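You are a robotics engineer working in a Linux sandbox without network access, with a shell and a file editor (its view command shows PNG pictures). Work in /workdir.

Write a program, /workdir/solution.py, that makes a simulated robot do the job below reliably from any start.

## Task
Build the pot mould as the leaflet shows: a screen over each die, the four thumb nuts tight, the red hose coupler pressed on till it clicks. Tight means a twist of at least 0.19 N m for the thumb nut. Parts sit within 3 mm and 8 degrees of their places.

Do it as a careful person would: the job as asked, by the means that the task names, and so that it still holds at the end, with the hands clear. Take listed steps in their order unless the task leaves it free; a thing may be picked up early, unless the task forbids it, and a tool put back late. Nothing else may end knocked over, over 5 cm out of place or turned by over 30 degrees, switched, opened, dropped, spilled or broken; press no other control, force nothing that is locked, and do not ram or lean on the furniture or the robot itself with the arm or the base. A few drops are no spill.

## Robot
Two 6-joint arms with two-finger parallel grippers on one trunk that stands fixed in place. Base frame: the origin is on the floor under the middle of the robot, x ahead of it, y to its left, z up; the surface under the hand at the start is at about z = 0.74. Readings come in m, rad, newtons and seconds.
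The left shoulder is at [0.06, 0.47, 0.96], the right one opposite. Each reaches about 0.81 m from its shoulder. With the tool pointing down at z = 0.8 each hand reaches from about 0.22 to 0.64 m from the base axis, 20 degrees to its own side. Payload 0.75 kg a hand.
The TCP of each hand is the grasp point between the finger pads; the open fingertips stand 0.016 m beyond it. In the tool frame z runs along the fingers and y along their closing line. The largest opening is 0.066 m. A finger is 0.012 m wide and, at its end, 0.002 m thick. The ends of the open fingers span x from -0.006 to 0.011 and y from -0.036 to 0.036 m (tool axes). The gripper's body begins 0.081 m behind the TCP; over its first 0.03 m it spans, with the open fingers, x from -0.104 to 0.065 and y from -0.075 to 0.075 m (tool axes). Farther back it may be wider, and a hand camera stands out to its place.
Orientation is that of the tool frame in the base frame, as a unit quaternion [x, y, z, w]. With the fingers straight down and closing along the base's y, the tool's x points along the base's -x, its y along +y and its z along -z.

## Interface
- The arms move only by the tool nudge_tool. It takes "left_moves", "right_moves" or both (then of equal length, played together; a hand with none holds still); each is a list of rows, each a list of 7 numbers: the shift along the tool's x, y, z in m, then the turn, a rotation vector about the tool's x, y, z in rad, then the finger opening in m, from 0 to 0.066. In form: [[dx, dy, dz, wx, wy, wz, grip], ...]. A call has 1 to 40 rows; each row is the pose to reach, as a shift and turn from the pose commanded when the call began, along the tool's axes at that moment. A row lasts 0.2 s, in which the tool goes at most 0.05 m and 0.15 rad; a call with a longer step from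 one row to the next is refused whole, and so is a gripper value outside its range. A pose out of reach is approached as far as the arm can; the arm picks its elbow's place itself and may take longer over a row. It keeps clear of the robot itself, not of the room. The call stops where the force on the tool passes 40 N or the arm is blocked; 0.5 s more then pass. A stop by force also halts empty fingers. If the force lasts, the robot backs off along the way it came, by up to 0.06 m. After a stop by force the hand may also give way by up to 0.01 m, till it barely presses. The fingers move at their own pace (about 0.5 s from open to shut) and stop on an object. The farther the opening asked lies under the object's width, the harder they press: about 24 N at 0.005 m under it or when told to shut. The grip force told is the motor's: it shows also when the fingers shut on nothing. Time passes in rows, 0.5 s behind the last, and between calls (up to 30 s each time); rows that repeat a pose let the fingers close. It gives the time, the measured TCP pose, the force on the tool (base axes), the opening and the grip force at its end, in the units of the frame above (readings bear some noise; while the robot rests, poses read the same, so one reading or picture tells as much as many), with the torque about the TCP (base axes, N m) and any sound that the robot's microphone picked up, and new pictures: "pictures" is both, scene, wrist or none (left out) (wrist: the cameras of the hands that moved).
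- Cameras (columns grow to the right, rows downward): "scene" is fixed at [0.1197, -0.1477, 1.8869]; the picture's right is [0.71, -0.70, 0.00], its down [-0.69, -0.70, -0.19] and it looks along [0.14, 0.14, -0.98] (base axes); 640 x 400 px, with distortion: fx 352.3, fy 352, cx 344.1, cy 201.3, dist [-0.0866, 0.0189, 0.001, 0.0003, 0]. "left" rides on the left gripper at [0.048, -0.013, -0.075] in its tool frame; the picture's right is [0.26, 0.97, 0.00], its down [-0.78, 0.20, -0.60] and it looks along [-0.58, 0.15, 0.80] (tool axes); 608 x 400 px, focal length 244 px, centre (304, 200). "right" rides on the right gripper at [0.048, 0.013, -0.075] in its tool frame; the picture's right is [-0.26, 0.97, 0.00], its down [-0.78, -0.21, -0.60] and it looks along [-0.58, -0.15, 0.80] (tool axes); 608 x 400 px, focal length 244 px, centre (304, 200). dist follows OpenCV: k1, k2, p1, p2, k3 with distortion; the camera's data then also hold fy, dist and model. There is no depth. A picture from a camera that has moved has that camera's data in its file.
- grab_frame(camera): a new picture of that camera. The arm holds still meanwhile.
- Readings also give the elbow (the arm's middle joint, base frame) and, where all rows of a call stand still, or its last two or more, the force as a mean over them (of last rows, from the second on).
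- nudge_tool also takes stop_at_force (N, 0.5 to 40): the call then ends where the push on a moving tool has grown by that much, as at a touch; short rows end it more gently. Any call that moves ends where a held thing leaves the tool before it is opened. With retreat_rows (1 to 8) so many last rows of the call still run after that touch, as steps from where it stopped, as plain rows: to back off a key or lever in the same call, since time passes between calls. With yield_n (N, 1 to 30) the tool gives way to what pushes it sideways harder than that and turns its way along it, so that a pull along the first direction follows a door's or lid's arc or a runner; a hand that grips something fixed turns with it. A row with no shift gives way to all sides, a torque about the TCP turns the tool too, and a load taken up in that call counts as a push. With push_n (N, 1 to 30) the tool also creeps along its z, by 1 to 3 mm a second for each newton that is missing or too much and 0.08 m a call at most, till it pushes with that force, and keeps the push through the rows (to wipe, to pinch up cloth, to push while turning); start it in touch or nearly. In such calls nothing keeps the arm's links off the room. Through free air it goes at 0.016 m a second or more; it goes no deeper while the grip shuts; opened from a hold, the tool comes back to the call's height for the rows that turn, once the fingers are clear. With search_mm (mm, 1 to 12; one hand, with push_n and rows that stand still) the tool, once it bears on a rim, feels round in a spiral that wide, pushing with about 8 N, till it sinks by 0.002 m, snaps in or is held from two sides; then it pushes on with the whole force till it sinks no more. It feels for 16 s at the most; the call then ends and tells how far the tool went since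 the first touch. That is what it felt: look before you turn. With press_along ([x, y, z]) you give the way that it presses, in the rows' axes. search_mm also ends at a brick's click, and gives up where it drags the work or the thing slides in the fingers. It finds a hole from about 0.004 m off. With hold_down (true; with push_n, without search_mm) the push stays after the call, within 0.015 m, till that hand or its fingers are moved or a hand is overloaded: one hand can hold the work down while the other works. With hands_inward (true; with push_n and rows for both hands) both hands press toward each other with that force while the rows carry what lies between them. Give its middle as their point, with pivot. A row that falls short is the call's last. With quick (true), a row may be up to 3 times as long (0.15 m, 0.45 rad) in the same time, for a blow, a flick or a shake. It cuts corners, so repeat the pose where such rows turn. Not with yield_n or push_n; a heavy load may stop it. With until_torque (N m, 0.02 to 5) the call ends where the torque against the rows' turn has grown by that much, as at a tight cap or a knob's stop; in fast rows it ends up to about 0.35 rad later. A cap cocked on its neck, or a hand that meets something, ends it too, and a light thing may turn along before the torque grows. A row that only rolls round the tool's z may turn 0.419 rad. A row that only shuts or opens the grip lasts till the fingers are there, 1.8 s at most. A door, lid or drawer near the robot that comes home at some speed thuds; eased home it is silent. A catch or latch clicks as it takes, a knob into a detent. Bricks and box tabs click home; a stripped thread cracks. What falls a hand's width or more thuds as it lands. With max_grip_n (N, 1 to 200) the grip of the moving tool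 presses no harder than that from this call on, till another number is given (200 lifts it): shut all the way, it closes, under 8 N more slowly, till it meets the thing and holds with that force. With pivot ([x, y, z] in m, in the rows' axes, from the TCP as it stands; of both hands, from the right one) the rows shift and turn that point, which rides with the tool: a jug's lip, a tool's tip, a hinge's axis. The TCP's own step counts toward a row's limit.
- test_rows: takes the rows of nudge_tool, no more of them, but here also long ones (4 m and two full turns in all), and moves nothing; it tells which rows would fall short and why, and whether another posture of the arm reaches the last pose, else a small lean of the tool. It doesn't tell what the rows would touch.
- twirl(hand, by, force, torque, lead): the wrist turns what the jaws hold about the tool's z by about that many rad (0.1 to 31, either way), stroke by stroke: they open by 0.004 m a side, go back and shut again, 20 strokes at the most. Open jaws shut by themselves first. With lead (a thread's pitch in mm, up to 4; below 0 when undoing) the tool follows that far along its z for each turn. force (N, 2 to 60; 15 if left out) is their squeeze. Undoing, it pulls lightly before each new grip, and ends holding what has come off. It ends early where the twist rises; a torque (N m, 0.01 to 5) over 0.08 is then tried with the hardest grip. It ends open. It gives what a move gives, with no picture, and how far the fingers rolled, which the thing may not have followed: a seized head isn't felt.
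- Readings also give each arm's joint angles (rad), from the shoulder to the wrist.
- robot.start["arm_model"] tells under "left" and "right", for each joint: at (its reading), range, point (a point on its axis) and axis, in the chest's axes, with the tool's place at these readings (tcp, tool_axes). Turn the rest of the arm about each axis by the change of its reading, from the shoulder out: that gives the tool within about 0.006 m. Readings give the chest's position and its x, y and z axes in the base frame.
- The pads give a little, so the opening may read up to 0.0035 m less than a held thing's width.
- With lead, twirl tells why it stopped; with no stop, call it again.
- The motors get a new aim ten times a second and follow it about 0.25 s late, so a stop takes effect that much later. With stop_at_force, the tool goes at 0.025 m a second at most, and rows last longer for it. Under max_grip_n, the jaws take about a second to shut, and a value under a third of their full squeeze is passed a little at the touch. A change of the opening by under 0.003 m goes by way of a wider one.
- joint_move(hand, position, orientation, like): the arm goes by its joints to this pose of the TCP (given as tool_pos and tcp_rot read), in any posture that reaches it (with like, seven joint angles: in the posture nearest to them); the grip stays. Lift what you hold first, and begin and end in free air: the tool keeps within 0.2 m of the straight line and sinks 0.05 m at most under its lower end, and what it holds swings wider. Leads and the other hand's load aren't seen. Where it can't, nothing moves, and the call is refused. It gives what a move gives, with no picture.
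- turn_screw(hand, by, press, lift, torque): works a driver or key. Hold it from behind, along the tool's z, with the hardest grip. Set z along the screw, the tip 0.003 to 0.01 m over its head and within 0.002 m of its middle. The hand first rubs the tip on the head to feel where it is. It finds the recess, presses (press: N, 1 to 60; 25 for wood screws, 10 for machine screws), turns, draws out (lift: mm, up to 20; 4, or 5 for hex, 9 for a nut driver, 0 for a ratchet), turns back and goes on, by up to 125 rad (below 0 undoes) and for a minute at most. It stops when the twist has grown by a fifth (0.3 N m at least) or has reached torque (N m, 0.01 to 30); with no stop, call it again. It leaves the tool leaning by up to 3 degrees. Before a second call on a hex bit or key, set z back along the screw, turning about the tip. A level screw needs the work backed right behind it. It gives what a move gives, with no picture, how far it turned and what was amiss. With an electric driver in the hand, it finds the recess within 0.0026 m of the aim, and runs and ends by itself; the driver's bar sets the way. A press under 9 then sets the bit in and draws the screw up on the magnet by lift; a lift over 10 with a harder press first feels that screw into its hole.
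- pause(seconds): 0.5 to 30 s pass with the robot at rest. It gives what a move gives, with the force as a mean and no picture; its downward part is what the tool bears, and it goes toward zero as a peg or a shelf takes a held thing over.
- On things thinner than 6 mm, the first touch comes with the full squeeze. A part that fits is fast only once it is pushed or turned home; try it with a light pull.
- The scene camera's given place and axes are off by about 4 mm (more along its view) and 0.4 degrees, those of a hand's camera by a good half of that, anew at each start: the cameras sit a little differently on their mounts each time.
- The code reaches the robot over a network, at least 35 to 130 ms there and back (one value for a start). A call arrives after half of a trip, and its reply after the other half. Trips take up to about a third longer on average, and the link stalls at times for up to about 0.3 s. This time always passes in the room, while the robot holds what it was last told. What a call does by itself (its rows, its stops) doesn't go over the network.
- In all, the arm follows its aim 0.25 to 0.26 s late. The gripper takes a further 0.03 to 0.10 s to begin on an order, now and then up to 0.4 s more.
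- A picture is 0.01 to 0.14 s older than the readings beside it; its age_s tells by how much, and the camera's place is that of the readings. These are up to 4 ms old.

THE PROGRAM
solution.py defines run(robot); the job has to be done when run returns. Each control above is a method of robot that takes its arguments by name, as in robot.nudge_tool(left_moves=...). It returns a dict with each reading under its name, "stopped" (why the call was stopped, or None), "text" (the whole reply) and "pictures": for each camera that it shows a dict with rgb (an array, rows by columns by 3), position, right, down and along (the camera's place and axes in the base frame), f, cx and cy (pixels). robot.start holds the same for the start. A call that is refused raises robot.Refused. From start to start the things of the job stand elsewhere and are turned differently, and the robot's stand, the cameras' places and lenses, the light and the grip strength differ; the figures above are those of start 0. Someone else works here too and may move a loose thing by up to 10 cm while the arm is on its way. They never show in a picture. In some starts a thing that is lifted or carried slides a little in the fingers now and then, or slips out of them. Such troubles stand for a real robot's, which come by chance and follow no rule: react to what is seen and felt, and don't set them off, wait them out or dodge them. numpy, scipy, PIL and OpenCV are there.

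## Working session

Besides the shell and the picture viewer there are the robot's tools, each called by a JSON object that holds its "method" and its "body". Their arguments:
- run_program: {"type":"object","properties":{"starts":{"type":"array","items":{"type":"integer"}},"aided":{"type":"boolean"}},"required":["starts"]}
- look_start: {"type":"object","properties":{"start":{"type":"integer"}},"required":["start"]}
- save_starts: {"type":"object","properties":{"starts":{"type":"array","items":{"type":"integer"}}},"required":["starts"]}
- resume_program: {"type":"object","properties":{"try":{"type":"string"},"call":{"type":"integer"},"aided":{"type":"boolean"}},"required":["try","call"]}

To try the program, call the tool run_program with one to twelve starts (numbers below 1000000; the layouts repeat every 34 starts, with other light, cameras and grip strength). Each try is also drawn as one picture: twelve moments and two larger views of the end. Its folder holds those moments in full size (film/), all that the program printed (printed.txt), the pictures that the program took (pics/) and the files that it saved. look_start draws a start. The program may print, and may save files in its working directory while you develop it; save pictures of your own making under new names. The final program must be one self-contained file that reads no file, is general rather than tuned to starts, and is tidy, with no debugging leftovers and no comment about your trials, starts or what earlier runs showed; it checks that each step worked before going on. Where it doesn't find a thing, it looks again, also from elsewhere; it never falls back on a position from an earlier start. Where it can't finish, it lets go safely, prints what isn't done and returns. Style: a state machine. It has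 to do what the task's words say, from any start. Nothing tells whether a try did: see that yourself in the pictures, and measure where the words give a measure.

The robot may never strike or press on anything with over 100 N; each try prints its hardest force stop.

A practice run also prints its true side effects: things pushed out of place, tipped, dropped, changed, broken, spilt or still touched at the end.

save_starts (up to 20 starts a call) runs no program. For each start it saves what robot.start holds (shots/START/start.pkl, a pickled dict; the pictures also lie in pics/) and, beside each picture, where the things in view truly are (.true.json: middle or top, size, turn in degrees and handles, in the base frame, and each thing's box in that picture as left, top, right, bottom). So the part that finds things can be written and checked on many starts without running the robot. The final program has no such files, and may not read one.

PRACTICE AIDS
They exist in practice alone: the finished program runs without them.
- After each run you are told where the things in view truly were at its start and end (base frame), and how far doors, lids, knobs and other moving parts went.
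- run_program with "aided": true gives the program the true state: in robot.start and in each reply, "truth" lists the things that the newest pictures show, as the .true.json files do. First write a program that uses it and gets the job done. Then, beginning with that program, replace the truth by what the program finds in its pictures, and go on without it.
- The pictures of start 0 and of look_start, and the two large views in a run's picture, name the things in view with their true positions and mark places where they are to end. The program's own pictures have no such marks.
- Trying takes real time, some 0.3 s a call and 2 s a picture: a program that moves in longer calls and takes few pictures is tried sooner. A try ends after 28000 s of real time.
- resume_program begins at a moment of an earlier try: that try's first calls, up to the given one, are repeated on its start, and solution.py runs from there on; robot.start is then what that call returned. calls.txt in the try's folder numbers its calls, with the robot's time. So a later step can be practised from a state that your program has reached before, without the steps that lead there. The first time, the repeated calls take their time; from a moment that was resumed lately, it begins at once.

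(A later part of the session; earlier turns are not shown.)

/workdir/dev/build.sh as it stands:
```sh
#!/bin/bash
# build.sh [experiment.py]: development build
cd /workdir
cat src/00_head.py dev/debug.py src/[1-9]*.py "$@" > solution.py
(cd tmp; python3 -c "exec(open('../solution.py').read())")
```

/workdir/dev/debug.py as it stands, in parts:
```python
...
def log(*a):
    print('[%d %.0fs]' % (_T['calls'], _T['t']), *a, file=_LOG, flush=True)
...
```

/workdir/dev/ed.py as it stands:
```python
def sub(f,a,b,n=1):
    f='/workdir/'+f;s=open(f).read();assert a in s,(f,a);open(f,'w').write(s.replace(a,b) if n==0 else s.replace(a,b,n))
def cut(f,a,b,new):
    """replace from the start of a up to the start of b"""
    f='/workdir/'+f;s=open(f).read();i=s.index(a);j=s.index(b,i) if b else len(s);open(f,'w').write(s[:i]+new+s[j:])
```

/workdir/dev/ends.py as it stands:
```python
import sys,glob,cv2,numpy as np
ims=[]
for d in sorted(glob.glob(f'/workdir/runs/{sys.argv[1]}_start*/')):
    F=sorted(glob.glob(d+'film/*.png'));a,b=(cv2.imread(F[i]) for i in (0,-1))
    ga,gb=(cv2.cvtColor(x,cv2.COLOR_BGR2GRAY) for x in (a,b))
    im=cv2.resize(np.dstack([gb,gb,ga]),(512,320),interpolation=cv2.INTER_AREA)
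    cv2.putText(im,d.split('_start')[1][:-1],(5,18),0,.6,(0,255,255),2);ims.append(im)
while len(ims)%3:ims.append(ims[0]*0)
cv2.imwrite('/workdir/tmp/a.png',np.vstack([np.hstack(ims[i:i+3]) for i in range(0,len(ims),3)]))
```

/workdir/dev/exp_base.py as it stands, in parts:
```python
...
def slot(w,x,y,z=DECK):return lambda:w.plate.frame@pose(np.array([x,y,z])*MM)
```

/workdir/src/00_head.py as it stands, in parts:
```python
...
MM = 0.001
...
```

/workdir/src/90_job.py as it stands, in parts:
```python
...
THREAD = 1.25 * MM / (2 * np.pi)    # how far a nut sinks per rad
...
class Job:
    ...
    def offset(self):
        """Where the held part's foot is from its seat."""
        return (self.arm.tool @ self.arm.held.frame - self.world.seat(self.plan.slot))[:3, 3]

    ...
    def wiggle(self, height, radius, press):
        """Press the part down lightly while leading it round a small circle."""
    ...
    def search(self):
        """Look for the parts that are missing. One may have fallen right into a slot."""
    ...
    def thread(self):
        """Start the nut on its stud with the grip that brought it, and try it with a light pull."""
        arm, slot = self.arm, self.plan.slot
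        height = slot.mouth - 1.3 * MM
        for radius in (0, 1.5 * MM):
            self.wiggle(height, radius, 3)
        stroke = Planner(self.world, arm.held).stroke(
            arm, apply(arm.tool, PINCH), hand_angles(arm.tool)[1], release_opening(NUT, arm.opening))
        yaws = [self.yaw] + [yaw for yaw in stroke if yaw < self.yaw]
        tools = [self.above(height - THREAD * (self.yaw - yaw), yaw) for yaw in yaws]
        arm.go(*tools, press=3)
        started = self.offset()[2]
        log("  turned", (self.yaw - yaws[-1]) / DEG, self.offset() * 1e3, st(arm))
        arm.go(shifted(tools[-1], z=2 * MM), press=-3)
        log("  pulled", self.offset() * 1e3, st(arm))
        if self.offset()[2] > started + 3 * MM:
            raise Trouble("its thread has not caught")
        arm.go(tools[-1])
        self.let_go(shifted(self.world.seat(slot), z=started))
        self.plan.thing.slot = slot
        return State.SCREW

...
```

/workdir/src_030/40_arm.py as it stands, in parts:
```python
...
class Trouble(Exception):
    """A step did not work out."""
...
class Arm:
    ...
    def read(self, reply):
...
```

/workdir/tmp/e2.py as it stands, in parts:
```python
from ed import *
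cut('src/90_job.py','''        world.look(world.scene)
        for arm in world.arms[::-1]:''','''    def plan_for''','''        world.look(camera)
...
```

{"method": "run_program", "body": {"starts": [1080,1058,1059,1018,1001,1067,1098,1070,1044,1039,1093,1052], "aided": true}}

```text
start 1080: the program ran to its end; ended at 2434 s after 1657 calls; force stops 0; side effects: none; picture: runs/039_start1080/film.png
truly, at the start (base frame, m): round die middle [0.626, 0.191, 0.757], turned 12.0 degrees; round screen middle [0.569, -0.482, 0.758], turned -177.0 degrees; round die middle [0.453, 0.071, 0.757], turned 155.0 degrees; round screen middle [0.329, -0.452, 0.758], turned -52.0 degrees; round die middle [0.366, 0.352, 0.757], turned -102.0 degrees; round screen middle [0.462, -0.514, 0.758], turned -156.0 degrees; round-hole clamp bar middle [0.549, 0.153, 0.745], turned 87.0 degrees; square die middle [0.334, 0.207, 0.757], turned -40.0 degrees; square screen middle [0.322, -0.578, 0.758], turned 169.0 degrees; square die middle [0.429, 0.297, 0.757], turned -5.0 degrees; square screen middle [0.351, -0.287, 0.758], turned -68.0 degrees; square die middle [0.421, 0.238, 0.757], turned 67.0 degrees; square screen middle [0.456, -0.648, 0.758], turned -87.0 degrees; square-hole clamp bar middle [0.67, -0.484, 0.745], turned 103.0 degrees; thumb nut middle [0.293, 0.049, 0.754], turned -111.0 degrees; thumb nut middle [0.355, -0.063, 0.754], turned 169.0 degrees
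truly, at the end (base frame, m): round screen middle [0.527, -0.059, 0.79], turned -163.0 degrees; round screen middle [0.527, -0.18, 0.79], turned -23.0 degrees; round screen middle [0.527, -0.12, 0.79], turned -66.0 degrees; round-hole clamp bar middle [0.528, -0.119, 0.779], turned 90.0 degrees; square screen middle [0.463, -0.18, 0.79], turned -90.0 degrees; square screen middle [0.462, -0.12, 0.79], turned -90.0 degrees; square screen middle [0.463, -0.06, 0.79], turned 0.0 degrees; square-hole clamp bar middle [0.462, -0.12, 0.779], turned -90.0 degrees; thumb nut middle [0.527, -0.004, 0.798], turned -178.0 degrees; thumb nut middle [0.463, -0.004, 0.798], turned 153.0 degrees; thumb nut middle [0.527, -0.236, 0.798], turned -110.0 degrees; thumb nut middle [0.463, -0.236, 0.798], turned -111.0 degrees; hose coupler middle [0.589, -0.12, 0.787], turned 63.0 degrees
carry, square die: the left arm fell short: stopped in row 10 (left hand): the held thing left the tool; the commanded pose is now the measured one
grasp, square die: it is not as it seemed from above
grasp, square die: the right arm fell short: stopped in row 7 (right hand): the held thing left the tool; the commanded pose is now the measured one
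screw, thumb nut: it is not seen on its stud
verify, thumb nut: it does not sit right
The mould is built.

start 1058: the program ran to its end; ended at 2116 s after 1406 calls; force stops 0; side effects: none; picture: runs/039_start1058/film.png
truly, at the start (base frame, m): round die middle [0.345, 0.45, 0.757], turned -120.0 degrees; round screen middle [0.644, -0.455, 0.758], turned 52.0 degrees; round die middle [0.464, 0.236, 0.757], turned 81.0 degrees; round screen middle [0.443, -0.439, 0.758], turned -84.0 degrees; round die middle [0.368, 0.305, 0.757], turned 53.0 degrees; round screen middle [0.55, -0.52, 0.758], turned -34.0 degrees; round-hole clamp bar middle [0.614, 0.325, 0.745], turned -126.0 degrees; square die middle [0.332, 0.167, 0.757], turned -143.0 degrees; square screen middle [0.511, -0.337, 0.758], turned 141.0 degrees; square die middle [0.38, -0.066, 0.757], turned 26.0 degrees; square screen middle [0.328, -0.343, 0.758], turned -16.0 degrees; square die middle [0.311, -0.181, 0.757], turned 81.0 degrees; square screen middle [0.399, -0.558, 0.758], turned 147.0 degrees; square-hole clamp bar middle [0.621, -0.25, 0.745], turned 104.0 degrees; thumb nut middle [0.38, 0.064, 0.754], turned -154.0 degrees; thumb nut middle [0.582, 0.098, 0.754], turned 119.0 degrees
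truly, at the end (base frame, m): round screen middle [0.527, -0.01, 0.79], turned 128.0 degrees; round screen middle [0.527, -0.13, 0.79], turned -113.0 degrees; round screen middle [0.527, -0.07, 0.79], turned -19.0 degrees; round-hole clamp bar middle [0.526, -0.07, 0.779], turned 90.0 degrees; square screen middle [0.462, -0.01, 0.79], turned 180.0 degrees; square screen middle [0.463, -0.13, 0.79], turned 90.0 degrees; square screen middle [0.463, -0.07, 0.79], turned -90.0 degrees; square-hole clamp bar middle [0.462, -0.07, 0.779], turned 90.0 degrees; thumb nut middle [0.463, 0.046, 0.798], turned -161.0 degrees; thumb nut middle [0.527, 0.046, 0.798], turned 50.0 degrees; thumb nut middle [0.463, -0.186, 0.798], turned -38.0 degrees; thumb nut middle [0.527, -0.186, 0.798], turned -60.0 degrees; hose coupler middle [0.589, -0.07, 0.787], turned 168.0 degrees
grasp, square screen: the right arm fell short: stopped in row 7 (right hand): the held thing left the tool; the commanded pose is now the measured one
The mould is built.

start 1059: the program ran to its end; ended at 2270 s after 1490 calls; force stops 0; side effects: none; picture: runs/039_start1059/film.png
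truly, at the start (base frame, m): round die middle [0.615, 0.232, 0.757], turned 129.0 degrees; round screen middle [0.418, -0.174, 0.758], turned -19.0 degrees; round die middle [0.367, 0.408, 0.757], turned -71.0 degrees; round screen middle [0.331, -0.157, 0.758], turned -85.0 degrees; round die middle [0.363, 0.505, 0.757], turned -159.0 degrees; round screen middle [0.472, -0.438, 0.758], turned 104.0 degrees; round-hole clamp bar middle [0.522, 0.345, 0.745], turned -89.0 degrees; square die middle [0.475, 0.524, 0.757], turned 115.0 degrees; square screen middle [0.353, -0.493, 0.758], turned 180.0 degrees; square die middle [0.393, 0.238, 0.757], turned -147.0 degrees; square screen middle [0.334, -0.262, 0.758], turned -156.0 degrees; square die middle [0.313, 0.26, 0.757], turned 76.0 degrees; square screen middle [0.388, -0.354, 0.758], turned 7.0 degrees; square-hole clamp bar middle [0.6, -0.389, 0.745], turned 115.0 degrees; thumb nut middle [0.305, 0.352, 0.754], turned -148.0 degrees; thumb nut middle [0.412, -0.095, 0.754], turned -167.0 degrees
truly, at the end (base frame, m): round screen middle [0.527, 0.029, 0.79], turned 41.0 degrees; round screen middle [0.528, -0.031, 0.79], turned -69.0 degrees; round screen middle [0.527, 0.09, 0.79], turned 119.0 degrees; round-hole clamp bar middle [0.528, 0.029, 0.779], turned -90.0 degrees; square screen middle [0.463, 0.09, 0.79], turned -90.0 degrees; square screen middle [0.464, 0.03, 0.79], turned 180.0 degrees; square screen middle [0.464, -0.03, 0.79], turned -90.0 degrees; square-hole clamp bar middle [0.464, 0.03, 0.779], turned -90.0 degrees; thumb nut middle [0.463, 0.146, 0.798], turned -54.0 degrees; thumb nut middle [0.463, -0.086, 0.798], turned -154.0 degrees; thumb nut middle [0.527, 0.146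, 0.798], turned 26.0 degrees; thumb nut middle [0.527, -0.086, 0.798], turned 170.0 degrees; hose coupler middle [0.589, 0.03, 0.787], turned -18.0 degrees
grasp, round die: the left arm fell short: stopped in row 7 (left hand): the held thing left the tool; the commanded pose is now the measured one
The mould is built.

start 1018: the program ran to its end; ended at 2181 s after 1414 calls; force stops 0; side effects: none; picture: runs/039_start1018/film.png
truly, at the start (base frame, m): round die middle [0.395, 0.31, 0.757], turned 46.0 degrees; round screen middle [0.318, -0.107, 0.758], turned 120.0 degrees; round die middle [0.369, 0.01, 0.757], turned -85.0 degrees; round screen middle [0.356, -0.424, 0.758], turned -4.0 degrees; round die middle [0.61, 0.333, 0.757], turned -113.0 degrees; round screen middle [0.76, -0.347, 0.758], turned 57.0 degrees; round-hole clamp bar middle [0.537, 0.347, 0.745], turned -89.0 degrees; square screen middle [0.344, -0.194, 0.758], turned 96.0 degrees; square die middle [0.388, 0.439, 0.757], turned -50.0 degrees; square screen middle [0.309, -0.335, 0.758], turned -104.0 degrees; square die middle [0.351, 0.215, 0.757], turned -175.0 degrees; square screen middle [0.427, -0.272, 0.758], turned -176.0 degrees; square-hole clamp bar middle [0.516, -0.369, 0.745], turned -87.0 degrees; thumb nut middle [0.299, 0.345, 0.754], turned 176.0 degrees; thumb nut middle [0.37, 0.074, 0.754], turned 92.0 degrees; thumb nut middle [0.386, 0.128, 0.754], turned 13.0 degrees
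truly, at the end (base frame, m): round screen middle [0.527, -0.02, 0.79], turned 169.0 degrees; round screen middle [0.526, -0.081, 0.79], turned 86.0 degrees; round screen middle [0.528, 0.04, 0.79], turned 102.0 degrees; round-hole clamp bar middle [0.528, -0.02, 0.779], turned -90.0 degrees; square screen middle [0.463, 0.04, 0.79], turned 90.0 degrees; square screen middle [0.463, -0.08, 0.79], turned -90.0 degrees; square screen middle [0.464, -0.02, 0.79], turned 90.0 degrees; square-hole clamp bar middle [0.463, -0.019, 0.779], turned -90.0 degrees; thumb nut middle [0.463, -0.136, 0.798], turned -110.0 degrees; thumb nut middle [0.527, -0.136, 0.798], turned 52.0 degrees; thumb nut middle [0.463, 0.096, 0.798], turned -78.0 degrees; thumb nut middle [0.527, 0.096, 0.798], turned 173.0 degrees; hose coupler middle [0.589, -0.02, 0.787], turned 127.0 degrees
grasp, round die: it is not as it seemed from above
grasp, square screen: the right arm fell short: stopped in row 7 (right hand): the held thing left the tool; the commanded pose is now the measured one
The mould is built.

start 1001: the program ran to its end; ended at 2040 s after 1402 calls; force stops 0; side effects: none; picture: runs/039_start1001/film.png
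truly, at the start (base frame, m): round die middle [0.402, 0.447, 0.757], turned 86.0 degrees; round screen middle [0.286, -0.518, 0.758], turned -90.0 degrees; round die middle [0.281, -0.041, 0.757], turned 22.0 degrees; round screen middle [0.606, -0.224, 0.758], turned -106.0 degrees; round die middle [0.341, 0.348, 0.757], turned 87.0 degrees; round screen middle [0.293, -0.207, 0.758], turned -126.0 degrees; round-hole clamp bar middle [0.516, 0.287, 0.745], turned 13.0 degrees; square die middle [0.576, 0.061, 0.757], turned -110.0 degrees; square screen middle [0.279, -0.339, 0.758], turned -112.0 degrees; square die middle [0.388, 0.185, 0.757], turned -150.0 degrees; square screen middle [0.367, -0.601, 0.758], turned -61.0 degrees; square die middle [0.323, 0.21, 0.757], turned -128.0 degrees; square screen middle [0.628, -0.322, 0.758], turned -116.0 degrees; square-hole clamp bar middle [0.465, -0.434, 0.745], turned -83.0 degrees; thumb nut middle [0.378, 0.103, 0.754], turned -40.0 degrees; thumb nut middle [0.329, -0.13, 0.754], turned 113.0 degrees
truly, at the end (base frame, m): round screen middle [0.476, -0.13, 0.79], turned 179.0 degrees; round screen middle [0.476, -0.011, 0.79], turned -61.0 degrees; round screen middle [0.476, -0.069, 0.79], turned 129.0 degrees; round-hole clamp bar middle [0.476, -0.07, 0.779], turned -90.0 degrees; square screen middle [0.413, -0.13, 0.79], turned -90.0 degrees; square screen middle [0.412, -0.071, 0.79], turned 90.0 degrees; square screen middle [0.413, -0.011, 0.79], turned 0.0 degrees; square-hole clamp bar middle [0.412, -0.07, 0.779], turned 90.0 degrees; thumb nut middle [0.413, -0.186, 0.798], turned 29.0 degrees; thumb nut middle [0.477, -0.186, 0.798], turned -161.0 degrees; thumb nut middle [0.413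, 0.046, 0.798], turned 38.0 degrees; thumb nut middle [0.477, 0.046, 0.798], turned 46.0 degrees; hose coupler middle [0.539, -0.07, 0.787], turned 145.0 degrees
The mould is built.

start 1067: the program ran to its end; ended at 2263 s after 1514 calls; force stops 0; side effects: none; picture: runs/039_start1067/film.png
truly, at the start (base frame, m): round die middle [0.557, 0.288, 0.757], turned 143.0 degrees; round screen middle [0.618, -0.009, 0.758], turned 150.0 degrees; round die middle [0.464, 0.483, 0.757], turned -178.0 degrees; round screen middle [0.411, -0.448, 0.758], turned -38.0 degrees; round die middle [0.515, 0.544, 0.757], turned 26.0 degrees; round screen middle [0.465, -0.175, 0.758], turned 97.0 degrees; round-hole clamp bar middle [0.347, 0.349, 0.745], turned 90.0 degrees; square die middle [0.326, 0.161, 0.757], turned -160.0 degrees; square screen middle [0.363, 0.012, 0.758], turned -72.0 degrees; square die middle [0.534, 0.359, 0.757], turned -42.0 degrees; square screen middle [0.395, -0.334, 0.758], turned -51.0 degrees; square die middle [0.345, 0.534, 0.757], turned 15.0 degrees; square screen middle [0.304, -0.241, 0.758], turned -138.0 degrees; square-hole clamp bar middle [0.661, -0.193, 0.745], turned 50.0 degrees; thumb nut middle [0.632, 0.09, 0.754], turned 79.0 degrees; thumb nut middle [0.386, 0.141, 0.754], turned 13.0 degrees
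truly, at the end (base frame, m): round screen middle [0.528, 0.14, 0.79], turned 120.0 degrees; round screen middle [0.527, 0.081, 0.79], turned -42.0 degrees; round screen middle [0.528, 0.02, 0.79], turned 51.0 degrees; round-hole clamp bar middle [0.528, 0.08, 0.779], turned 90.0 degrees; square screen middle [0.463, 0.019, 0.79], turned -90.0 degrees; square screen middle [0.463, 0.08, 0.79], turned 91.0 degrees; square screen middle [0.463, 0.141, 0.79], turned -90.0 degrees; square-hole clamp bar middle [0.464, 0.08, 0.779], turned 90.0 degrees; thumb nut middle [0.527, 0.196, 0.798], turned 123.0 degrees; thumb nut middle [0.463, 0.196, 0.798], turned 41.0 degrees; thumb nut middle [0.463, -0.036, 0.798], turned -76.0 degrees; thumb nut middle [0.527, -0.036, 0.798], turned -176.0 degrees; hose coupler middle [0.589, 0.08, 0.787], turned 125.0 degrees
grasp, round die: it is not as it seemed from above
The mould is built.

start 1098: the program ran to its end; ended at 2369 s after 1570 calls; force stops 0; side effects: none; picture: runs/039_start1098/film.png
truly, at the start (base frame, m): round die middle [0.434, 0.286, 0.757], turned 72.0 degrees; round screen middle [0.496, -0.136, 0.758], turned 24.0 degrees; round die middle [0.36, 0.276, 0.757], turned 55.0 degrees; round screen middle [0.629, -0.133, 0.758], turned 97.0 degrees; round die middle [0.577, 0.293, 0.757], turned 40.0 degrees; round screen middle [0.48, -0.443, 0.758], turned 115.0 degrees; round-hole clamp bar middle [0.672, 0.262, 0.745], turned 92.0 degrees; square die middle [0.6, 0.207, 0.757], turned -133.0 degrees; square screen middle [0.423, -0.058, 0.758], turned -2.0 degrees; square die middle [0.493, 0.378, 0.757], turned -145.0 degrees; square screen middle [0.388, -0.155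, 0.758], turned -94.0 degrees; square die middle [0.506, 0.454, 0.757], turned 115.0 degrees; square screen middle [0.573, -0.258, 0.758], turned -51.0 degrees; square-hole clamp bar middle [0.752, -0.305, 0.745], turned 136.0 degrees; thumb nut middle [0.431, 0.103, 0.754], turned -89.0 degrees; thumb nut middle [0.516, 0.252, 0.754], turned -108.0 degrees
truly, at the end (base frame, m): round screen middle [0.578, -0.03, 0.79], turned -36.0 degrees; round screen middle [0.578, 0.03, 0.79], turned 83.0 degrees; round screen middle [0.578, 0.09, 0.79], turned -143.0 degrees; round-hole clamp bar middle [0.578, 0.03, 0.779], turned -90.0 degrees; square screen middle [0.513, -0.029, 0.79], turned -90.0 degrees; square screen middle [0.513, 0.09, 0.79], turned -90.0 degrees; square screen middle [0.514, 0.031, 0.79], turned 90.0 degrees; square-hole clamp bar middle [0.514, 0.03, 0.779], turned 90.0 degrees; thumb nut middle [0.577, 0.146, 0.798], turned -81.0 degrees; thumb nut middle [0.513, -0.086, 0.798], turned 58.0 degrees; thumb nut middle [0.577, -0.086, 0.798], turned 133.0 degrees; thumb nut middle [0.513, 0.146, 0.798], turned 37.0 degrees; hose coupler middle [0.639, 0.03, 0.787], turned 69.0 degrees
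The mould is built.

start 1070: the program ran to its end; ended at 2424 s after 1579 calls; force stops 0; side effects: none; picture: runs/039_start1070/film.png
truly, at the start (base frame, m): round die middle [0.453, 0.081, 0.757], turned -172.0 degrees; round screen middle [0.52, -0.171, 0.758], turned -38.0 degrees; round die middle [0.4, 0.345, 0.757], turned 64.0 degrees; round screen middle [0.491, -0.475, 0.758], turned -95.0 degrees; round die middle [0.587, 0.263, 0.757], turned -51.0 degrees; round screen middle [0.37, -0.093, 0.758], turned -139.0 degrees; round-hole clamp bar middle [0.589, 0.443, 0.745], turned -90.0 degrees; square die middle [0.366, 0.505, 0.757], turned 63.0 degrees; square screen middle [0.629, -0.16, 0.758], turned 155.0 degrees; square die middle [0.369, 0.426, 0.757], turned 121.0 degrees; square screen middle [0.401, -0.234, 0.758], turned 44.0 degrees; square die middle [0.504, 0.371, 0.757], turned -32.0 degrees; square screen middle [0.553, -0.298, 0.758], turned -109.0 degrees; square-hole clamp bar middle [0.735, -0.331, 0.745], turned 141.0 degrees; thumb nut middle [0.673, 0.256, 0.754], turned -164.0 degrees; thumb nut middle [0.665, 0.189, 0.754], turned -179.0 degrees
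truly, at the end (base frame, m): round screen middle [0.578, -0.03, 0.79], turned -68.0 degrees; round screen middle [0.577, 0.09, 0.79], turned -80.0 degrees; round screen middle [0.577, 0.029, 0.79], turned -93.0 degrees; round-hole clamp bar middle [0.578, 0.03, 0.779], turned -90.0 degrees; square screen middle [0.513, 0.03, 0.79], turned -180.0 degrees; square screen middle [0.513, 0.091, 0.79], turned 90.0 degrees; square screen middle [0.514, -0.03, 0.79], turned -90.0 degrees; square-hole clamp bar middle [0.514, 0.03, 0.779], turned 90.0 degrees; thumb nut middle [0.577, 0.146, 0.798], turned 175.0 degrees; thumb nut middle [0.513, -0.086, 0.797], turned 58.0 degrees; thumb nut middle [0.577, -0.086, 0.798], turned -121.0 degrees; thumb nut middle [0.513, 0.146, 0.798], turned -150.0 degrees; hose coupler middle [0.639, 0.03, 0.787], turned 96.0 degrees
carry, square die: the left arm fell short: stopped in row 14 (left hand): the held thing left the tool; the commanded pose is now the measured one
grasp, round-hole bar: the left arm fell short: stopped in row 7 (left hand): the held thing left the tool; the commanded pose is now the measured one
The mould is built.

start 1044: the program ran to its end; ended at 2128 s after 1463 calls; force stops 0; side effects: none; picture: runs/039_start1044/film.png
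truly, at the start (base frame, m): round die middle [0.657, 0.132, 0.757], turned 87.0 degrees; round die middle [0.342, 0.144, 0.757], turned 1.0 degrees; round screen middle [0.647, -0.471, 0.758], turned 103.0 degrees; round die middle [0.419, 0.346, 0.757], turned 70.0 degrees; round screen middle [0.332, -0.681, 0.758], turned 6.0 degrees; round-hole clamp bar middle [0.525, 0.152, 0.745], turned -94.0 degrees; square die middle [0.347, 0.282, 0.757], turned -102.0 degrees; square screen middle [0.442, -0.392, 0.758], turned 39.0 degrees; square die middle [0.36, -0.017, 0.757], turned -69.0 degrees; square screen middle [0.416, -0.635, 0.758], turned 130.0 degrees; square die middle [0.386, -0.289, 0.757], turned 54.0 degrees; square screen middle [0.341, -0.518, 0.758], turned -148.0 degrees; square-hole clamp bar middle [0.535, -0.495, 0.745], turned -90.0 degrees; thumb nut middle [0.36, 0.2, 0.754], turned 104.0 degrees; thumb nut middle [0.411, -0.19, 0.754], turned -166.0 degrees; thumb nut middle [0.467, -0.501, 0.754], turned -29.0 degrees
truly, at the end (base frame, m): round screen middle [0.527, -0.23, 0.79], turned 154.0 degrees; round screen middle [0.527, -0.111, 0.79], turned 133.0 degrees; round screen middle [0.527, -0.17, 0.79], turned 16.0 degrees; round-hole clamp bar middle [0.528, -0.17, 0.779], turned -90.0 degrees; square screen middle [0.463, -0.11, 0.79], turned 90.0 degrees; square screen middle [0.463, -0.17, 0.79], turned 90.0 degrees; square screen middle [0.463, -0.229, 0.79], turned 179.0 degrees; square-hole clamp bar middle [0.464, -0.169, 0.779], turned 90.0 degrees; thumb nut middle [0.463, -0.286, 0.798], turned 158.0 degrees; thumb nut middle [0.527, -0.286, 0.798], turned 159.0 degrees; thumb nut middle [0.463, -0.054, 0.798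], turned 60.0 degrees; thumb nut middle [0.527, -0.054, 0.798], turned 105.0 degrees; hose coupler middle [0.589, -0.17, 0.787], turned 94.0 degrees
The mould is built.

start 1039: the program ran to its end; ended at 2377 s after 1606 calls; force stops 0; side effects: none; picture: runs/039_start1039/film.png
truly, at the start (base frame, m): round die middle [0.664, 0.252, 0.757], turned -48.0 degrees; round screen middle [0.37, -0.033, 0.758], turned 75.0 degrees; round die middle [0.321, 0.265, 0.757], turned -165.0 degrees; round screen middle [0.415, -0.435, 0.758], turned 125.0 degrees; round die middle [0.406, 0.407, 0.757], turned -116.0 degrees; round screen middle [0.313, -0.453, 0.758], turned -92.0 degrees; round-hole clamp bar middle [0.6, 0.512, 0.745], turned -88.0 degrees; square die middle [0.319, 0.198, 0.757], turned -19.0 degrees; square screen middle [0.342, -0.118, 0.758], turned 11.0 degrees; square die middle [0.462, 0.304, 0.757], turned -140.0 degrees; square screen middle [0.322, -0.199, 0.758], turned 176.0 degrees; square die middle [0.4, 0.151, 0.757], turned 1.0 degrees; square screen middle [0.406, -0.357, 0.758], turned -4.0 degrees; square-hole clamp bar middle [0.577, -0.208, 0.745], turned -112.0 degrees; thumb nut middle [0.591, -0.036, 0.754], turned 117.0 degrees; thumb nut middle [0.306, 0.108, 0.754], turned -85.0 degrees
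truly, at the end (base frame, m): round screen middle [0.528, 0.02, 0.79], turned 45.0 degrees; round screen middle [0.527, 0.08, 0.79], turned 111.0 degrees; round screen middle [0.527, 0.139, 0.79], turned -1.0 degrees; round-hole clamp bar middle [0.528, 0.08, 0.779], turned 90.0 degrees; square screen middle [0.463, 0.019, 0.79], turned 90.0 degrees; square screen middle [0.463, 0.139, 0.79], turned -180.0 degrees; square screen middle [0.463, 0.08, 0.79], turned 0.0 degrees; square-hole clamp bar middle [0.464, 0.08, 0.779], turned -90.0 degrees; thumb nut middle [0.463, -0.036, 0.798], turned 108.0 degrees; thumb nut middle [0.527, -0.036, 0.798], turned 160.0 degrees; thumb nut middle [0.463, 0.196, 0.798], turned 134.0 degrees; thumb nut middle [0.527, 0.196, 0.798], turned 82.0 degrees; hose coupler middle [0.589, 0.08, 0.787], turned -40.0 degrees
grasp, square screen: the fingers did not close on it
locate, square screen: it is not where it was
The mould is built.

start 1093: the program ran to its end; ended at 2121 s after 1364 calls; force stops 0; side effects: none; picture: runs/039_start1093/film.png
truly, at the start (base frame, m): round die middle [0.615, 0.233, 0.757], turned 129.0 degrees; round screen middle [0.418, -0.174, 0.758], turned -19.0 degrees; round die middle [0.367, 0.408, 0.757], turned -71.0 degrees; round screen middle [0.331, -0.157, 0.758], turned -85.0 degrees; round die middle [0.363, 0.506, 0.757], turned -159.0 degrees; round screen middle [0.472, -0.438, 0.758], turned 104.0 degrees; round-hole clamp bar middle [0.522, 0.345, 0.745], turned -89.0 degrees; square die middle [0.475, 0.524, 0.757], turned 115.0 degrees; square screen middle [0.353, -0.493, 0.758], turned 180.0 degrees; square die middle [0.392, 0.238, 0.757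], turned -147.0 degrees; square screen middle [0.335, -0.262, 0.758], turned -156.0 degrees; square die middle [0.313, 0.26, 0.757], turned 76.0 degrees; square screen middle [0.388, -0.353, 0.758], turned 7.0 degrees; square-hole clamp bar middle [0.6, -0.389, 0.745], turned 115.0 degrees; thumb nut middle [0.305, 0.352, 0.754], turned -148.0 degrees; thumb nut middle [0.412, -0.095, 0.754], turned -167.0 degrees
truly, at the end (base frame, m): round screen middle [0.528, -0.03, 0.79], turned 42.0 degrees; round screen middle [0.527, 0.03, 0.79], turned -85.0 degrees; round screen middle [0.527, 0.091, 0.79], turned 104.0 degrees; round-hole clamp bar middle [0.528, 0.031, 0.779], turned -90.0 degrees; square screen middle [0.463, 0.091, 0.79], turned 0.0 degrees; square screen middle [0.463, -0.03, 0.79], turned 180.0 degrees; square screen middle [0.463, 0.03, 0.79], turned 0.0 degrees; square-hole clamp bar middle [0.464, 0.03, 0.779], turned -90.0 degrees; thumb nut middle [0.463, 0.146, 0.798], turned -45.0 degrees; thumb nut middle [0.527, -0.086, 0.798], turned 178.0 degrees; thumb nut middle [0.527, 0.146, 0.798], turned 20.0 degrees; thumb nut middle [0.463, -0.086, 0.798], turned -165.0 degrees; hose coupler middle [0.589, 0.03, 0.787], turned -4.0 degrees
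grasp, square screen: it is not as it seemed from above
The mould is built.

start 1052: the program ran to its end; ended at 2161 s after 1404 calls; force stops 0; side effects: none; picture: runs/039_start1052/film.png
truly, at the start (base frame, m): round die middle [0.395, 0.31, 0.757], turned 46.0 degrees; round screen middle [0.318, -0.107, 0.758], turned 120.0 degrees; round die middle [0.369, 0.01, 0.757], turned -85.0 degrees; round screen middle [0.356, -0.424, 0.758], turned -4.0 degrees; round die middle [0.61, 0.333, 0.757], turned -113.0 degrees; round screen middle [0.76, -0.347, 0.758], turned 57.0 degrees; round-hole clamp bar middle [0.537, 0.347, 0.745], turned -89.0 degrees; square die middle [0.29, 0.107, 0.757], turned 168.0 degrees; square screen middle [0.344, -0.194, 0.758], turned 96.0 degrees; square die middle [0.388, 0.439, 0.757], turned -50.0 degrees; square screen middle [0.309, -0.335, 0.758], turned -104.0 degrees; square die middle [0.351, 0.215, 0.757], turned -175.0 degrees; square screen middle [0.427, -0.272, 0.758], turned -176.0 degrees; square-hole clamp bar middle [0.516, -0.369, 0.745], turned -87.0 degrees; thumb nut middle [0.299, 0.345, 0.754], turned 176.0 degrees; thumb nut middle [0.37, 0.074, 0.754], turned 92.0 degrees
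truly, at the end (base frame, m): round screen middle [0.528, -0.02, 0.79], turned 165.0 degrees; round screen middle [0.528, -0.08, 0.79], turned 131.0 degrees; round screen middle [0.527, 0.041, 0.79], turned 102.0 degrees; round-hole clamp bar middle [0.527, -0.02, 0.779], turned -90.0 degrees; square screen middle [0.462, 0.04, 0.79], turned 90.0 degrees; square screen middle [0.463, -0.08, 0.79], turned -90.0 degrees; square screen middle [0.462, -0.02, 0.79], turned 180.0 degrees; square-hole clamp bar middle [0.462, -0.019, 0.779], turned -90.0 degrees; thumb nut middle [0.463, -0.136, 0.798], turned -47.0 degrees; thumb nut middle [0.527, -0.136, 0.798], turned 111.0 degrees; thumb nut middle [0.463, 0.096, 0.798], turned -77.0 degrees; thumb nut middle [0.527, 0.096, 0.798], turned 132.0 degrees; hose coupler middle [0.589, -0.02, 0.787], turned 128.0 degrees
tighten, thumb nut: the right arm fell short: stopped in row 6 (right hand): the held thing left the tool; the commanded pose is now the measured one
The mould is built.
```

```bash
cd /workdir && python3 dev/ends.py 039; grep -n -B28 -A22 "not seen on its stud" runs/039_start1080/log.txt | grep -v settle | cut -c1-200 | head -60; echo ======; grep -n -B14 -A6 "did not close" runs/039_start1039/log.txt | cut -c1-220 | head -40; echo =====; grep -n -B10 -A22 "TROUBLE" runs/039_start1052/log.txt | cut -c1-200 | head -40
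```

```text
1115-[1266 1845s]   shut [0.92 0.41 0.25] F [-0.  1.  0.] M [ 0.01 -0.03  0.01] open 26.6 sq 33 
1116-[1267 1847s] CARRY
1117-[1269 1848s]   held thumb nut 0.73 ['0.73', '0.68', '0.39'] [ 0.68 -0.24  0.64  7.02  7.16 -0.01]
1118-[1269 1848s]   look v1269_r merit 0.80 shake 0.2mm 0.12deg
1119-[1269 1848s]   carry cost 0.1 yaw 107 tilt 22 [ 0.36  0.57  1.64  0.47  0.95 -1.83] F [ 0.  0. -2.] M [ 0.04 -0.01  0.02] open 26.6 sq 33
1120-[1270 1856s] ALIGN
1121-[1272 1857s]   held thumb nut 0.79 ['0.79', '0.62', '0.74'] [-0.3   0.19  0.2   8.31  4.6  -0.  ]
1122-[1272 1857s]   look v1272_r merit 0.75 shake 0.4mm 0.09deg
1127-[1278 1862s]   held thumb nut 0.64 ['0.70', '0.56', '0.57'] [-2.05  0.79  0.27 10.7  24.38  0.02]
1128-[1278 1862s]   look v1278_r merit 0.73 shake 0.1mm 0.08deg
1134-[1283 1866s]   over [-0.57  0.48 12.65] F [-2.  0.  5.] M [0.   0.04 0.06] open 26.5 sq 34 
1135-[1283 1866s] THREAD
1136-[1284 1867s]   wiggle 0 [ 0.04  0.85 12.41] F [-3. -3. 14.] M [-0.17  0.25  0.05] open 26.5 sq 33
1137-[1285 1872s]   wiggle 0.0015 [ 3.17  1.92 12.61] F [-2. -0. 10.] M [ 0.05  0.04 -0.06] open 26.5 sq 33
1138-[1287 1878s]   turned 188.78287757519576 [ 4.9  -4.44 12.48] F [-2. -3. 13.] M [0.01 0.06 0.07] open 26.5 sq 33
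1139-[1288 1879s]   pulled [ 4.36 -3.75 12.48] F [-1. -3.  4.] M [-0.04 -0.04  0.02] open 26.5 sq 33
1140-[1290 1882s] SCREW
1141-[1292 1884s]   look v1292_r merit 0.65 shake 0.4mm 0.06deg nut8:0.09/0.85
1142-[1292 1884s]   nut [-0.   -0.   12.48] 0.09 
1143:[1292 1884s] TROUBLE it is not seen on its stud
1144-[1292 1884s] RECOVER
1145-[1294 1886s] CHOOSE
1146-[1294 1886s] VERIFY
1147-[1294 1886s]   sits thumb nut (-0.0 -0.0 12.5 y-0.0 l0.0) 0.09/0.85 
1148-[1297 1892s]   look v1297_r merit 0.73 shake 0.4mm 0.19deg nut8:0.06/1.00
1149-[1297 1892s]   sits thumb nut (0.0 -0.0 12.5 y-0.0 l0.0) 0.06/1.00 
1150-[1300 1895s]   look v1300_r merit 0.72 shake 0.4mm 0.07deg nut8:0.11/1.00
1151-[1300 1895s]   sits thumb nut (-0.0 -0.0 12.5 y-0.0 l0.0) 0.11/1.00 
1152-[1303 1901s]   look v1303_r merit 0.76 shake 0.3mm 0.09deg nut8:0.07/1.00
1153-[1303 1901s]   sits thumb nut (-0.0 -0.0 12.5 y-0.0 l0.0) 0.07/1.00 
1154-[1303 1901s] FORGET thumb nut [ 0.47 -0.24  0.8 ]
1155-[1303 1901s] TROUBLE it does not sit right
1156-[1303 1901s] RECOVER
1157-[1304 1902s] CHOOSE
1158-[1304 1902s] SEARCH
1159-[1307 1905s] sighted thumb nut (462.4 -280.0 754.3 y-49.5 l91.6) 0.69
1160-[1307 1905s] sighted thumb nut (482.0 -269.3 747.9 y-1.1 l70.3) 0.53
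1161-[1307 1905s]   look v1307_r merit 0.80 shake 0.3mm 0.07deg
1162-[1307 1905s]   sits thumb nut (-67.5 -275.3 -29.9 y-49.1 l91.9) 0.81/1.00 
1163-[1307 1905s]   sits thumb nut (-67.5 -43.3 -29.9 y-49.1 l91.9) 0.81/1.00 
1164-[1307 1905s]   sits thumb nut (-3.5 -275.3 -29.9 y-49.1 l91.9) 0.81/1.00 
1165-[1307 1905s]   sits thumb nut (-3.5 -43.3 -29.9 y-49.1 l91.9) 0.81/1.00 
======
600-[595 793s] VERIFY
601-[595 793s]   sits square screen (-0.3 0.0 -0.0 y0.1 l0.8) 0.77/0.73 [('square die', [0.463, 0.08, 0.789], -180.0, 0, [0.772, 0.806]), ('square screen', [0.463, 0.08, 0.79], 1.0, 0, [0.772, 0.809])]
602-[595 793s] CHOOSE
603-[595 793s] LOCATE
604-[598 802s]   seek square screen ['r0 0.00', 's0 0.76'] [ 0.27 -0.28 -0.  ] 
605-[598 802s]   look v0598_r merit 0.60 shake 0.2mm 0.05deg
606-[598 802s] GRASP
607-[598 802s]   plan square screen (324.4 -199.5 740.0 y-3.5 l0.0) right cost 3.4 tilt 0 [ 0.  0. 25.] to (-128.1 -134.8 -0.0 y44.8 l0.0) [ 0.82  0.46  1.97 -0.03  0.74 -0.61]
608-[600 809s]   settle [1.75 1.35 1.42]
609-[601 810s]   settle [-0.49  1.16  0.44]
610-[603 811s]   seek square screen ['r0 0.00', 's0 0.70'] [ 0.12 -0.   -0.  ] 
611-[603 811s]   look v0603_r merit 0.65 shake 0.2mm 0.09deg
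612-[604 812s]   settle [-0.72  0.57  0.17]
613-[606 814s]   shut [-0.05  0.44 -1.58] F [-0. -0.  1.] M [-0.03  0.05  0.03] open 0.0 sq 26 
614:[606 814s] TROUBLE the fingers did not close on it
615-[606 814s] RECOVER
616-[609 818s] CHOOSE
617-[609 818s] LOCATE
618-[612 826s]   seek square screen ['r0 0.00', 's0 0.02'] [  5.19 -14.39   0.  ] 
619-[612 826s] FORGET square screen [ 0.32 -0.2   0.76]
620-[612 826s] sighted square screen (416.4 -228.0 740.0 y78.2 l0.0) 0.71
=====
979-[1183 1827s] VERIFY
980-[1183 1827s]   sits thumb nut (0.3 0.2 -0.5 y0.1 l0.8) 0.70/1.00 
981-[1183 1827s] CHOOSE
982-[1183 1827s] TIGHTEN
983-[1188 1843s]   settle [-0.68 -1.07 -0.95]
984-[1190 1844s]   look v1190_r merit 0.70 shake 0.6mm 0.18deg
985-[1190 1844s]   nut [-0.12 -0.06 -0.31] 0.74 [('thumb nut', [0.527, -0.136, 0.798], -170.0, 0, [0.784, 0.812])]
986-[1193 1847s]   settle [ 1.3   0.36 -0.09]
987-[1194 1848s]   settle [-0.21  0.03 -0.81]
988-[1196 1851s]   NOTE right stopped in row 6 (right hand): the held thing left the tool; the commanded pose is now the measured one {'stopped in row 6 (right hand)': 'the held thing left the tool; t
989:[1196 1851s] TROUBLE the right arm fell short: stopped in row 6 (right hand): the held thing left the tool; the commanded pose is now the measured one
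990-[1196 1851s] RECOVER
991-[1199 1854s] CHOOSE
992-[1199 1854s] VERIFY
993-[1199 1854s]   sits thumb nut (-0.1 -0.1 -0.3 y0.1 l0.2) 0.74/1.00 [('thumb nut', [0.527, -0.136, 0.798], -162.0, 0, [0.784, 0.812])]
994-[1199 1854s] CHOOSE
995-[1199 1854s] TIGHTEN
996-[1202 1858s]   settle [-1.45 -0.98 -1.46]
997-[1203 1859s]   settle [2.59 0.92 2.93]
998-[1204 1860s]   settle [-1.14 -1.01 -3.85]
999-[1205 1861s]   settle [ 1.39  0.18 -0.22]
1000-[1207 1862s]   look v1207_r merit 0.69 shake 0.7mm 0.15deg
1001-[1207 1862s]   nut [-0.02 -0.04 -0.33] 0.71 [('thumb nut', [0.527, -0.136, 0.798], -162.0, 0, [0.784, 0.812])]
1002-[1211 1867s]   twist 0.14 [-0.45 -1.18 -0.75] F [2. 1. 1.] M [-0.07  0.15  0.2 ] open 26.4 sq 23
1003-[1212 1869s]   twist 0.24 [-0.92 -0.97 -0.79] F [ 3. -0. -2.] M [-0.04  0.08  0.3 ] open 26.6 sq 23
1004-[1213 1871s]   twist 0.22 [-0.22  0.53 -0.84] F [ 3.  2. -1.] M [0.01 0.03 0.28] open 25.9 sq 23
1005-[1214 1872s] RELEASE
1006-[1217 1875s]   look v1217_r merit 0.72 shake 0.4mm 0.04deg
1007-[1217 1875s] VERIFY
1008-[1217 1875s]   sits thumb nut (-0.0 -0.1 -0.3 y0.2 l0.2) 0.77/1.00 [('thumb nut', [0.527, -0.136, 0.798], 131.0, 0, [0.784, 0.812])]
1009-[1217 1875s] CHOOSE
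1010-[1217 1875s] TIGHTEN
1011-[1221 1888s]   settle [ 2.07 -1.96  3.22]
```

View /workdir/tmp/a.png

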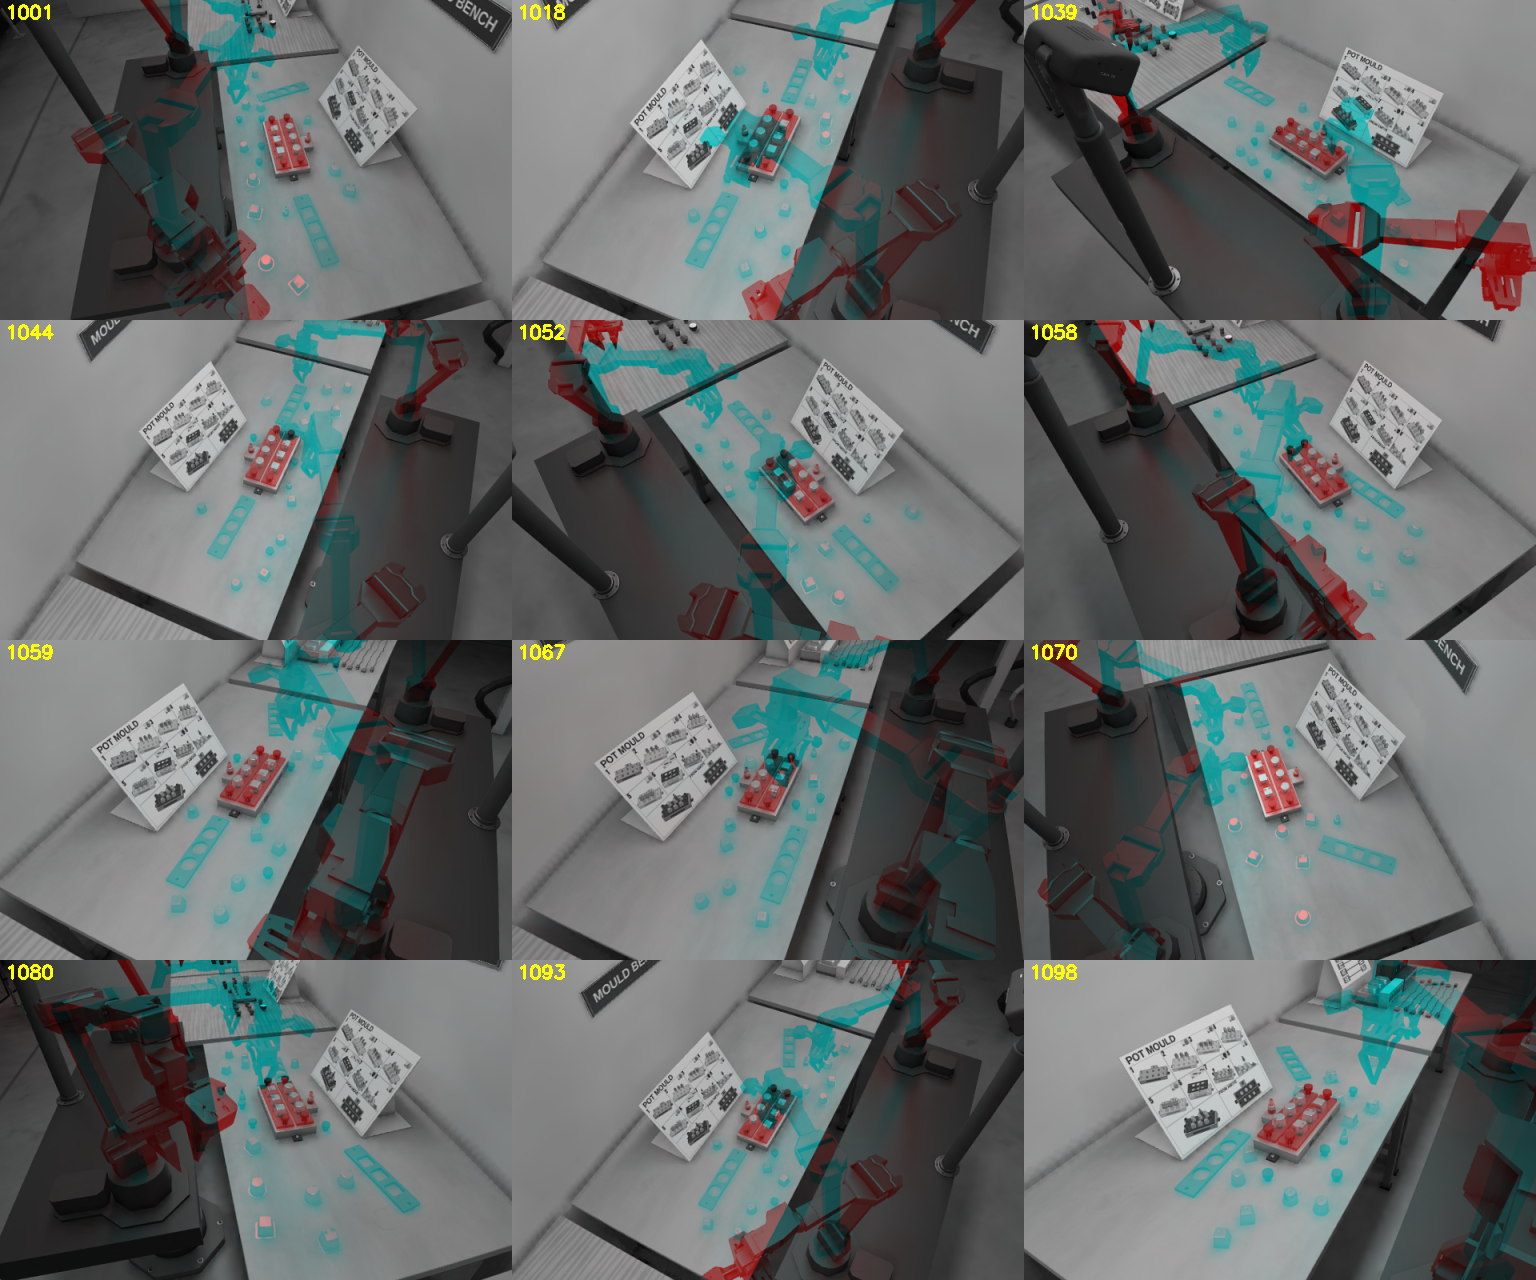

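```bash
cd /workdir && grep -n "Slot(" src/20_parts.py; python3 - <<'E'
import glob,re,numpy as np
np.set_printoptions(suppress=True,precision=1,linewidth=200)
R=[]
vec=lambda l:np.array(re.findall(r'\[([^\]]*)\]',l)[1].split(),float)
for f in sorted(glob.glob('/workdir/runs/0[23][0-9]_start*/log.txt')):
    L=open(f).read().split('\n')
    for i,l in enumerate(L):
        if l.endswith('] THREAD'):
            B=L[i:i+10]
            try:
                w=[vec(b) for b in B if 'wiggle' in b];t=[vec(b) for b in B if 'turned' in b][0];p=[vec(b) for b in B if 'pulled' in b][0]
                n=[b for b in B if '   nut [' in b][0]
            except Exception as e: print('skip',f[14:-8],[b[-40:] for b in B if 'TROUBLE' in b]);continue
            q=float(re.search(r'\] (\d\.\d\d)',n).group(1))
            R.append((f[14:-8],w[0][2],w[-1][2],np.hypot(*w[-1][:2]),t[2],np.hypot(*t[:2]),p[2]-t[2],vec(n)[2],q))
A=np.array([r[1:] for r in R]);print(len(A))
print('w0z w1z w1xy tz txy pull seen q');print(np.percentile(A,[0,1,10,50,90,99,100],axis=0))
for k in (3,4):
    print()
    for j in np.argsort(-A[:,k])[:6]: print(R[j][0],A[j])
print([ (R[j][0],A[j]) for j in np.flatnonzero(A[:,-1]<.4)])
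E
```

```text
137:        return [Slot(kind, pose(np.array([x, y, seat]) * MM), *heights, FASTENINGS.get(kind, 0)) for y in ys]
skip 020_start15 []
skip 024_start30 []
skip 024_start30 []
skip 024_start30 []
skip 024_start30 []
skip 024_start31 []
skip 024_start31 []
skip 024_start31 []
skip 025_start103 []
skip 025_start103 []
skip 025_start103 []
skip 025_start103 []
skip 025_start110 []
skip 025_start110 []
skip 025_start110 []
skip 025_start124 []
skip 025_start124 []
skip 025_start124 []
skip 025_start124 []
skip 025_start131 []
skip 025_start131 []
skip 025_start131 []
skip 028_start217 []
skip 028_start220 []
skip 039_start1018 []
168
w0z w1z w1xy tz txy pull seen q
[[ 6.7  6.6  0.   1.1  0.  -0.3  1.1  0.1]
 [ 6.7  6.6  0.1  5.3  0.1 -0.3  6.2  0.5]
 [ 7.   6.9  0.1  6.2  0.2 -0.1  6.4  0.7]
 [ 7.3  7.3  0.4  6.7  0.4  0.1  6.8  0.8]
 [ 7.9  7.6  0.7  7.3  0.8  0.4  7.2  0.8]
 [10.3  8.1  0.9  7.9  1.6  0.8  7.6  0.9]
 [12.4 12.6  3.7 12.5  6.6  2.3 12.5  0.9]]

039_start1080 [12.4 12.6  3.7 12.5  6.6  0.  12.5  0.1]
020_start9 [ 8.   8.1  0.8  8.   1.1 -0.2  7.5  0.7]
029_start231 [ 8.   8.   0.7  7.8  0.2 -0.   7.4  0.8]
028_start203 [8.1 8.1 0.3 7.8 0.6 0.2 7.7 0.8]
020_start9 [7.6 7.6 0.3 7.8 0.4 0.1 7.4 0.7]
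028_start204 [8.1 7.8 0.4 7.8 0.3 0.1 7.3 0.8]

039_start1080 [12.4 12.6  3.7 12.5  6.6  0.  12.5  0.1]
029_start224 [7.1 7.1 0.6 1.1 2.  0.  1.1 0.3]
039_start1098 [7.4 7.1 0.6 4.3 1.5 2.3 6.4 0.7]
029_start232 [7.3 7.2 0.8 7.1 1.3 0.3 7.1 0.8]
029_start226 [7.3 7.1 0.3 6.5 1.2 0.6 6.6 0.8]
039_start1052 [7.8 7.6 0.1 6.8 1.2 0.4 6.9 0.8]
[('029_start224', array([7.1, 7.1, 0.6, 1.1, 2. , 0. , 1.1, 0.3])), ('039_start1080', array([12.4, 12.6,  3.7, 12.5,  6.6,  0. , 12.5,  0.1]))]
```

```bash
cd /workdir && sed -n 125,148p src/20_parts.py && cat > tmp/e3.py <<'E'
from ed import *
sub('src/90_job.py','''            self.wiggle(height, radius, 3)
''','''            self.wiggle(height, radius, 3)
        if self.offset()[2] > slot.mouth + 1 * MM:
            raise Trouble("it does not go onto its stud")
''')
E
PYTHONPATH=dev python3 tmp/e3.py; dev/build.sh
```

```text
    mouth: float = 0.0      # how far above its seat the close fit begins
    drop: float = 0.0       # how far above its seat it is let go, where the fingers have no room below
    fastenings: int = 0     # how often the part is still to be felt tight or heard to click
    spare: bool = False
    filled: bool = False
    tries: int = 0


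def leaflet_steps():
    """The slots, grouped and ordered as the leaflet has them."""
    def row(kind, x, ys, seat, entry, mouth, drop=0):
        heights = np.array([entry - seat, mouth - seat, drop]) * MM
        return [Slot(kind, pose(np.array([x, y, seat]) * MM), *heights, FASTENINGS.get(kind, 0)) for y in ys]
    die_top, screen_top, flange, clamp = DECK + 34, DECK + 37, DECK + 2.3, DECK + 12.3
    return [row(ROUND_DIE, ROW, COLUMNS, DECK, PEG_TOP, PEG_TOP),
            row(SQUARE_DIE, -ROW, COLUMNS, DECK, PEG_TOP, PEG_TOP),
            row(ROUND_SCREEN, ROW, COLUMNS, DECK, die_top, die_top),
            row(SQUARE_SCREEN, -ROW, COLUMNS, DECK, die_top, die_top),
            row(ROUND_BAR, ROW, [0], flange, screen_top, STUD_TOP, 8),
            row(SQUARE_BAR, -ROW, [0], flange, screen_top, STUD_TOP, 8),
            [slot for x in (ROW, -ROW) for slot in row(NUT, x, (STUD_Y, -STUD_Y), clamp, STUD_TOP, STUD_TOP)],
            row(COUPLER, NIPPLE_X, [0], BLOCK_TOP, NIPPLE_TOP, NIPPLE_TOP)]
```

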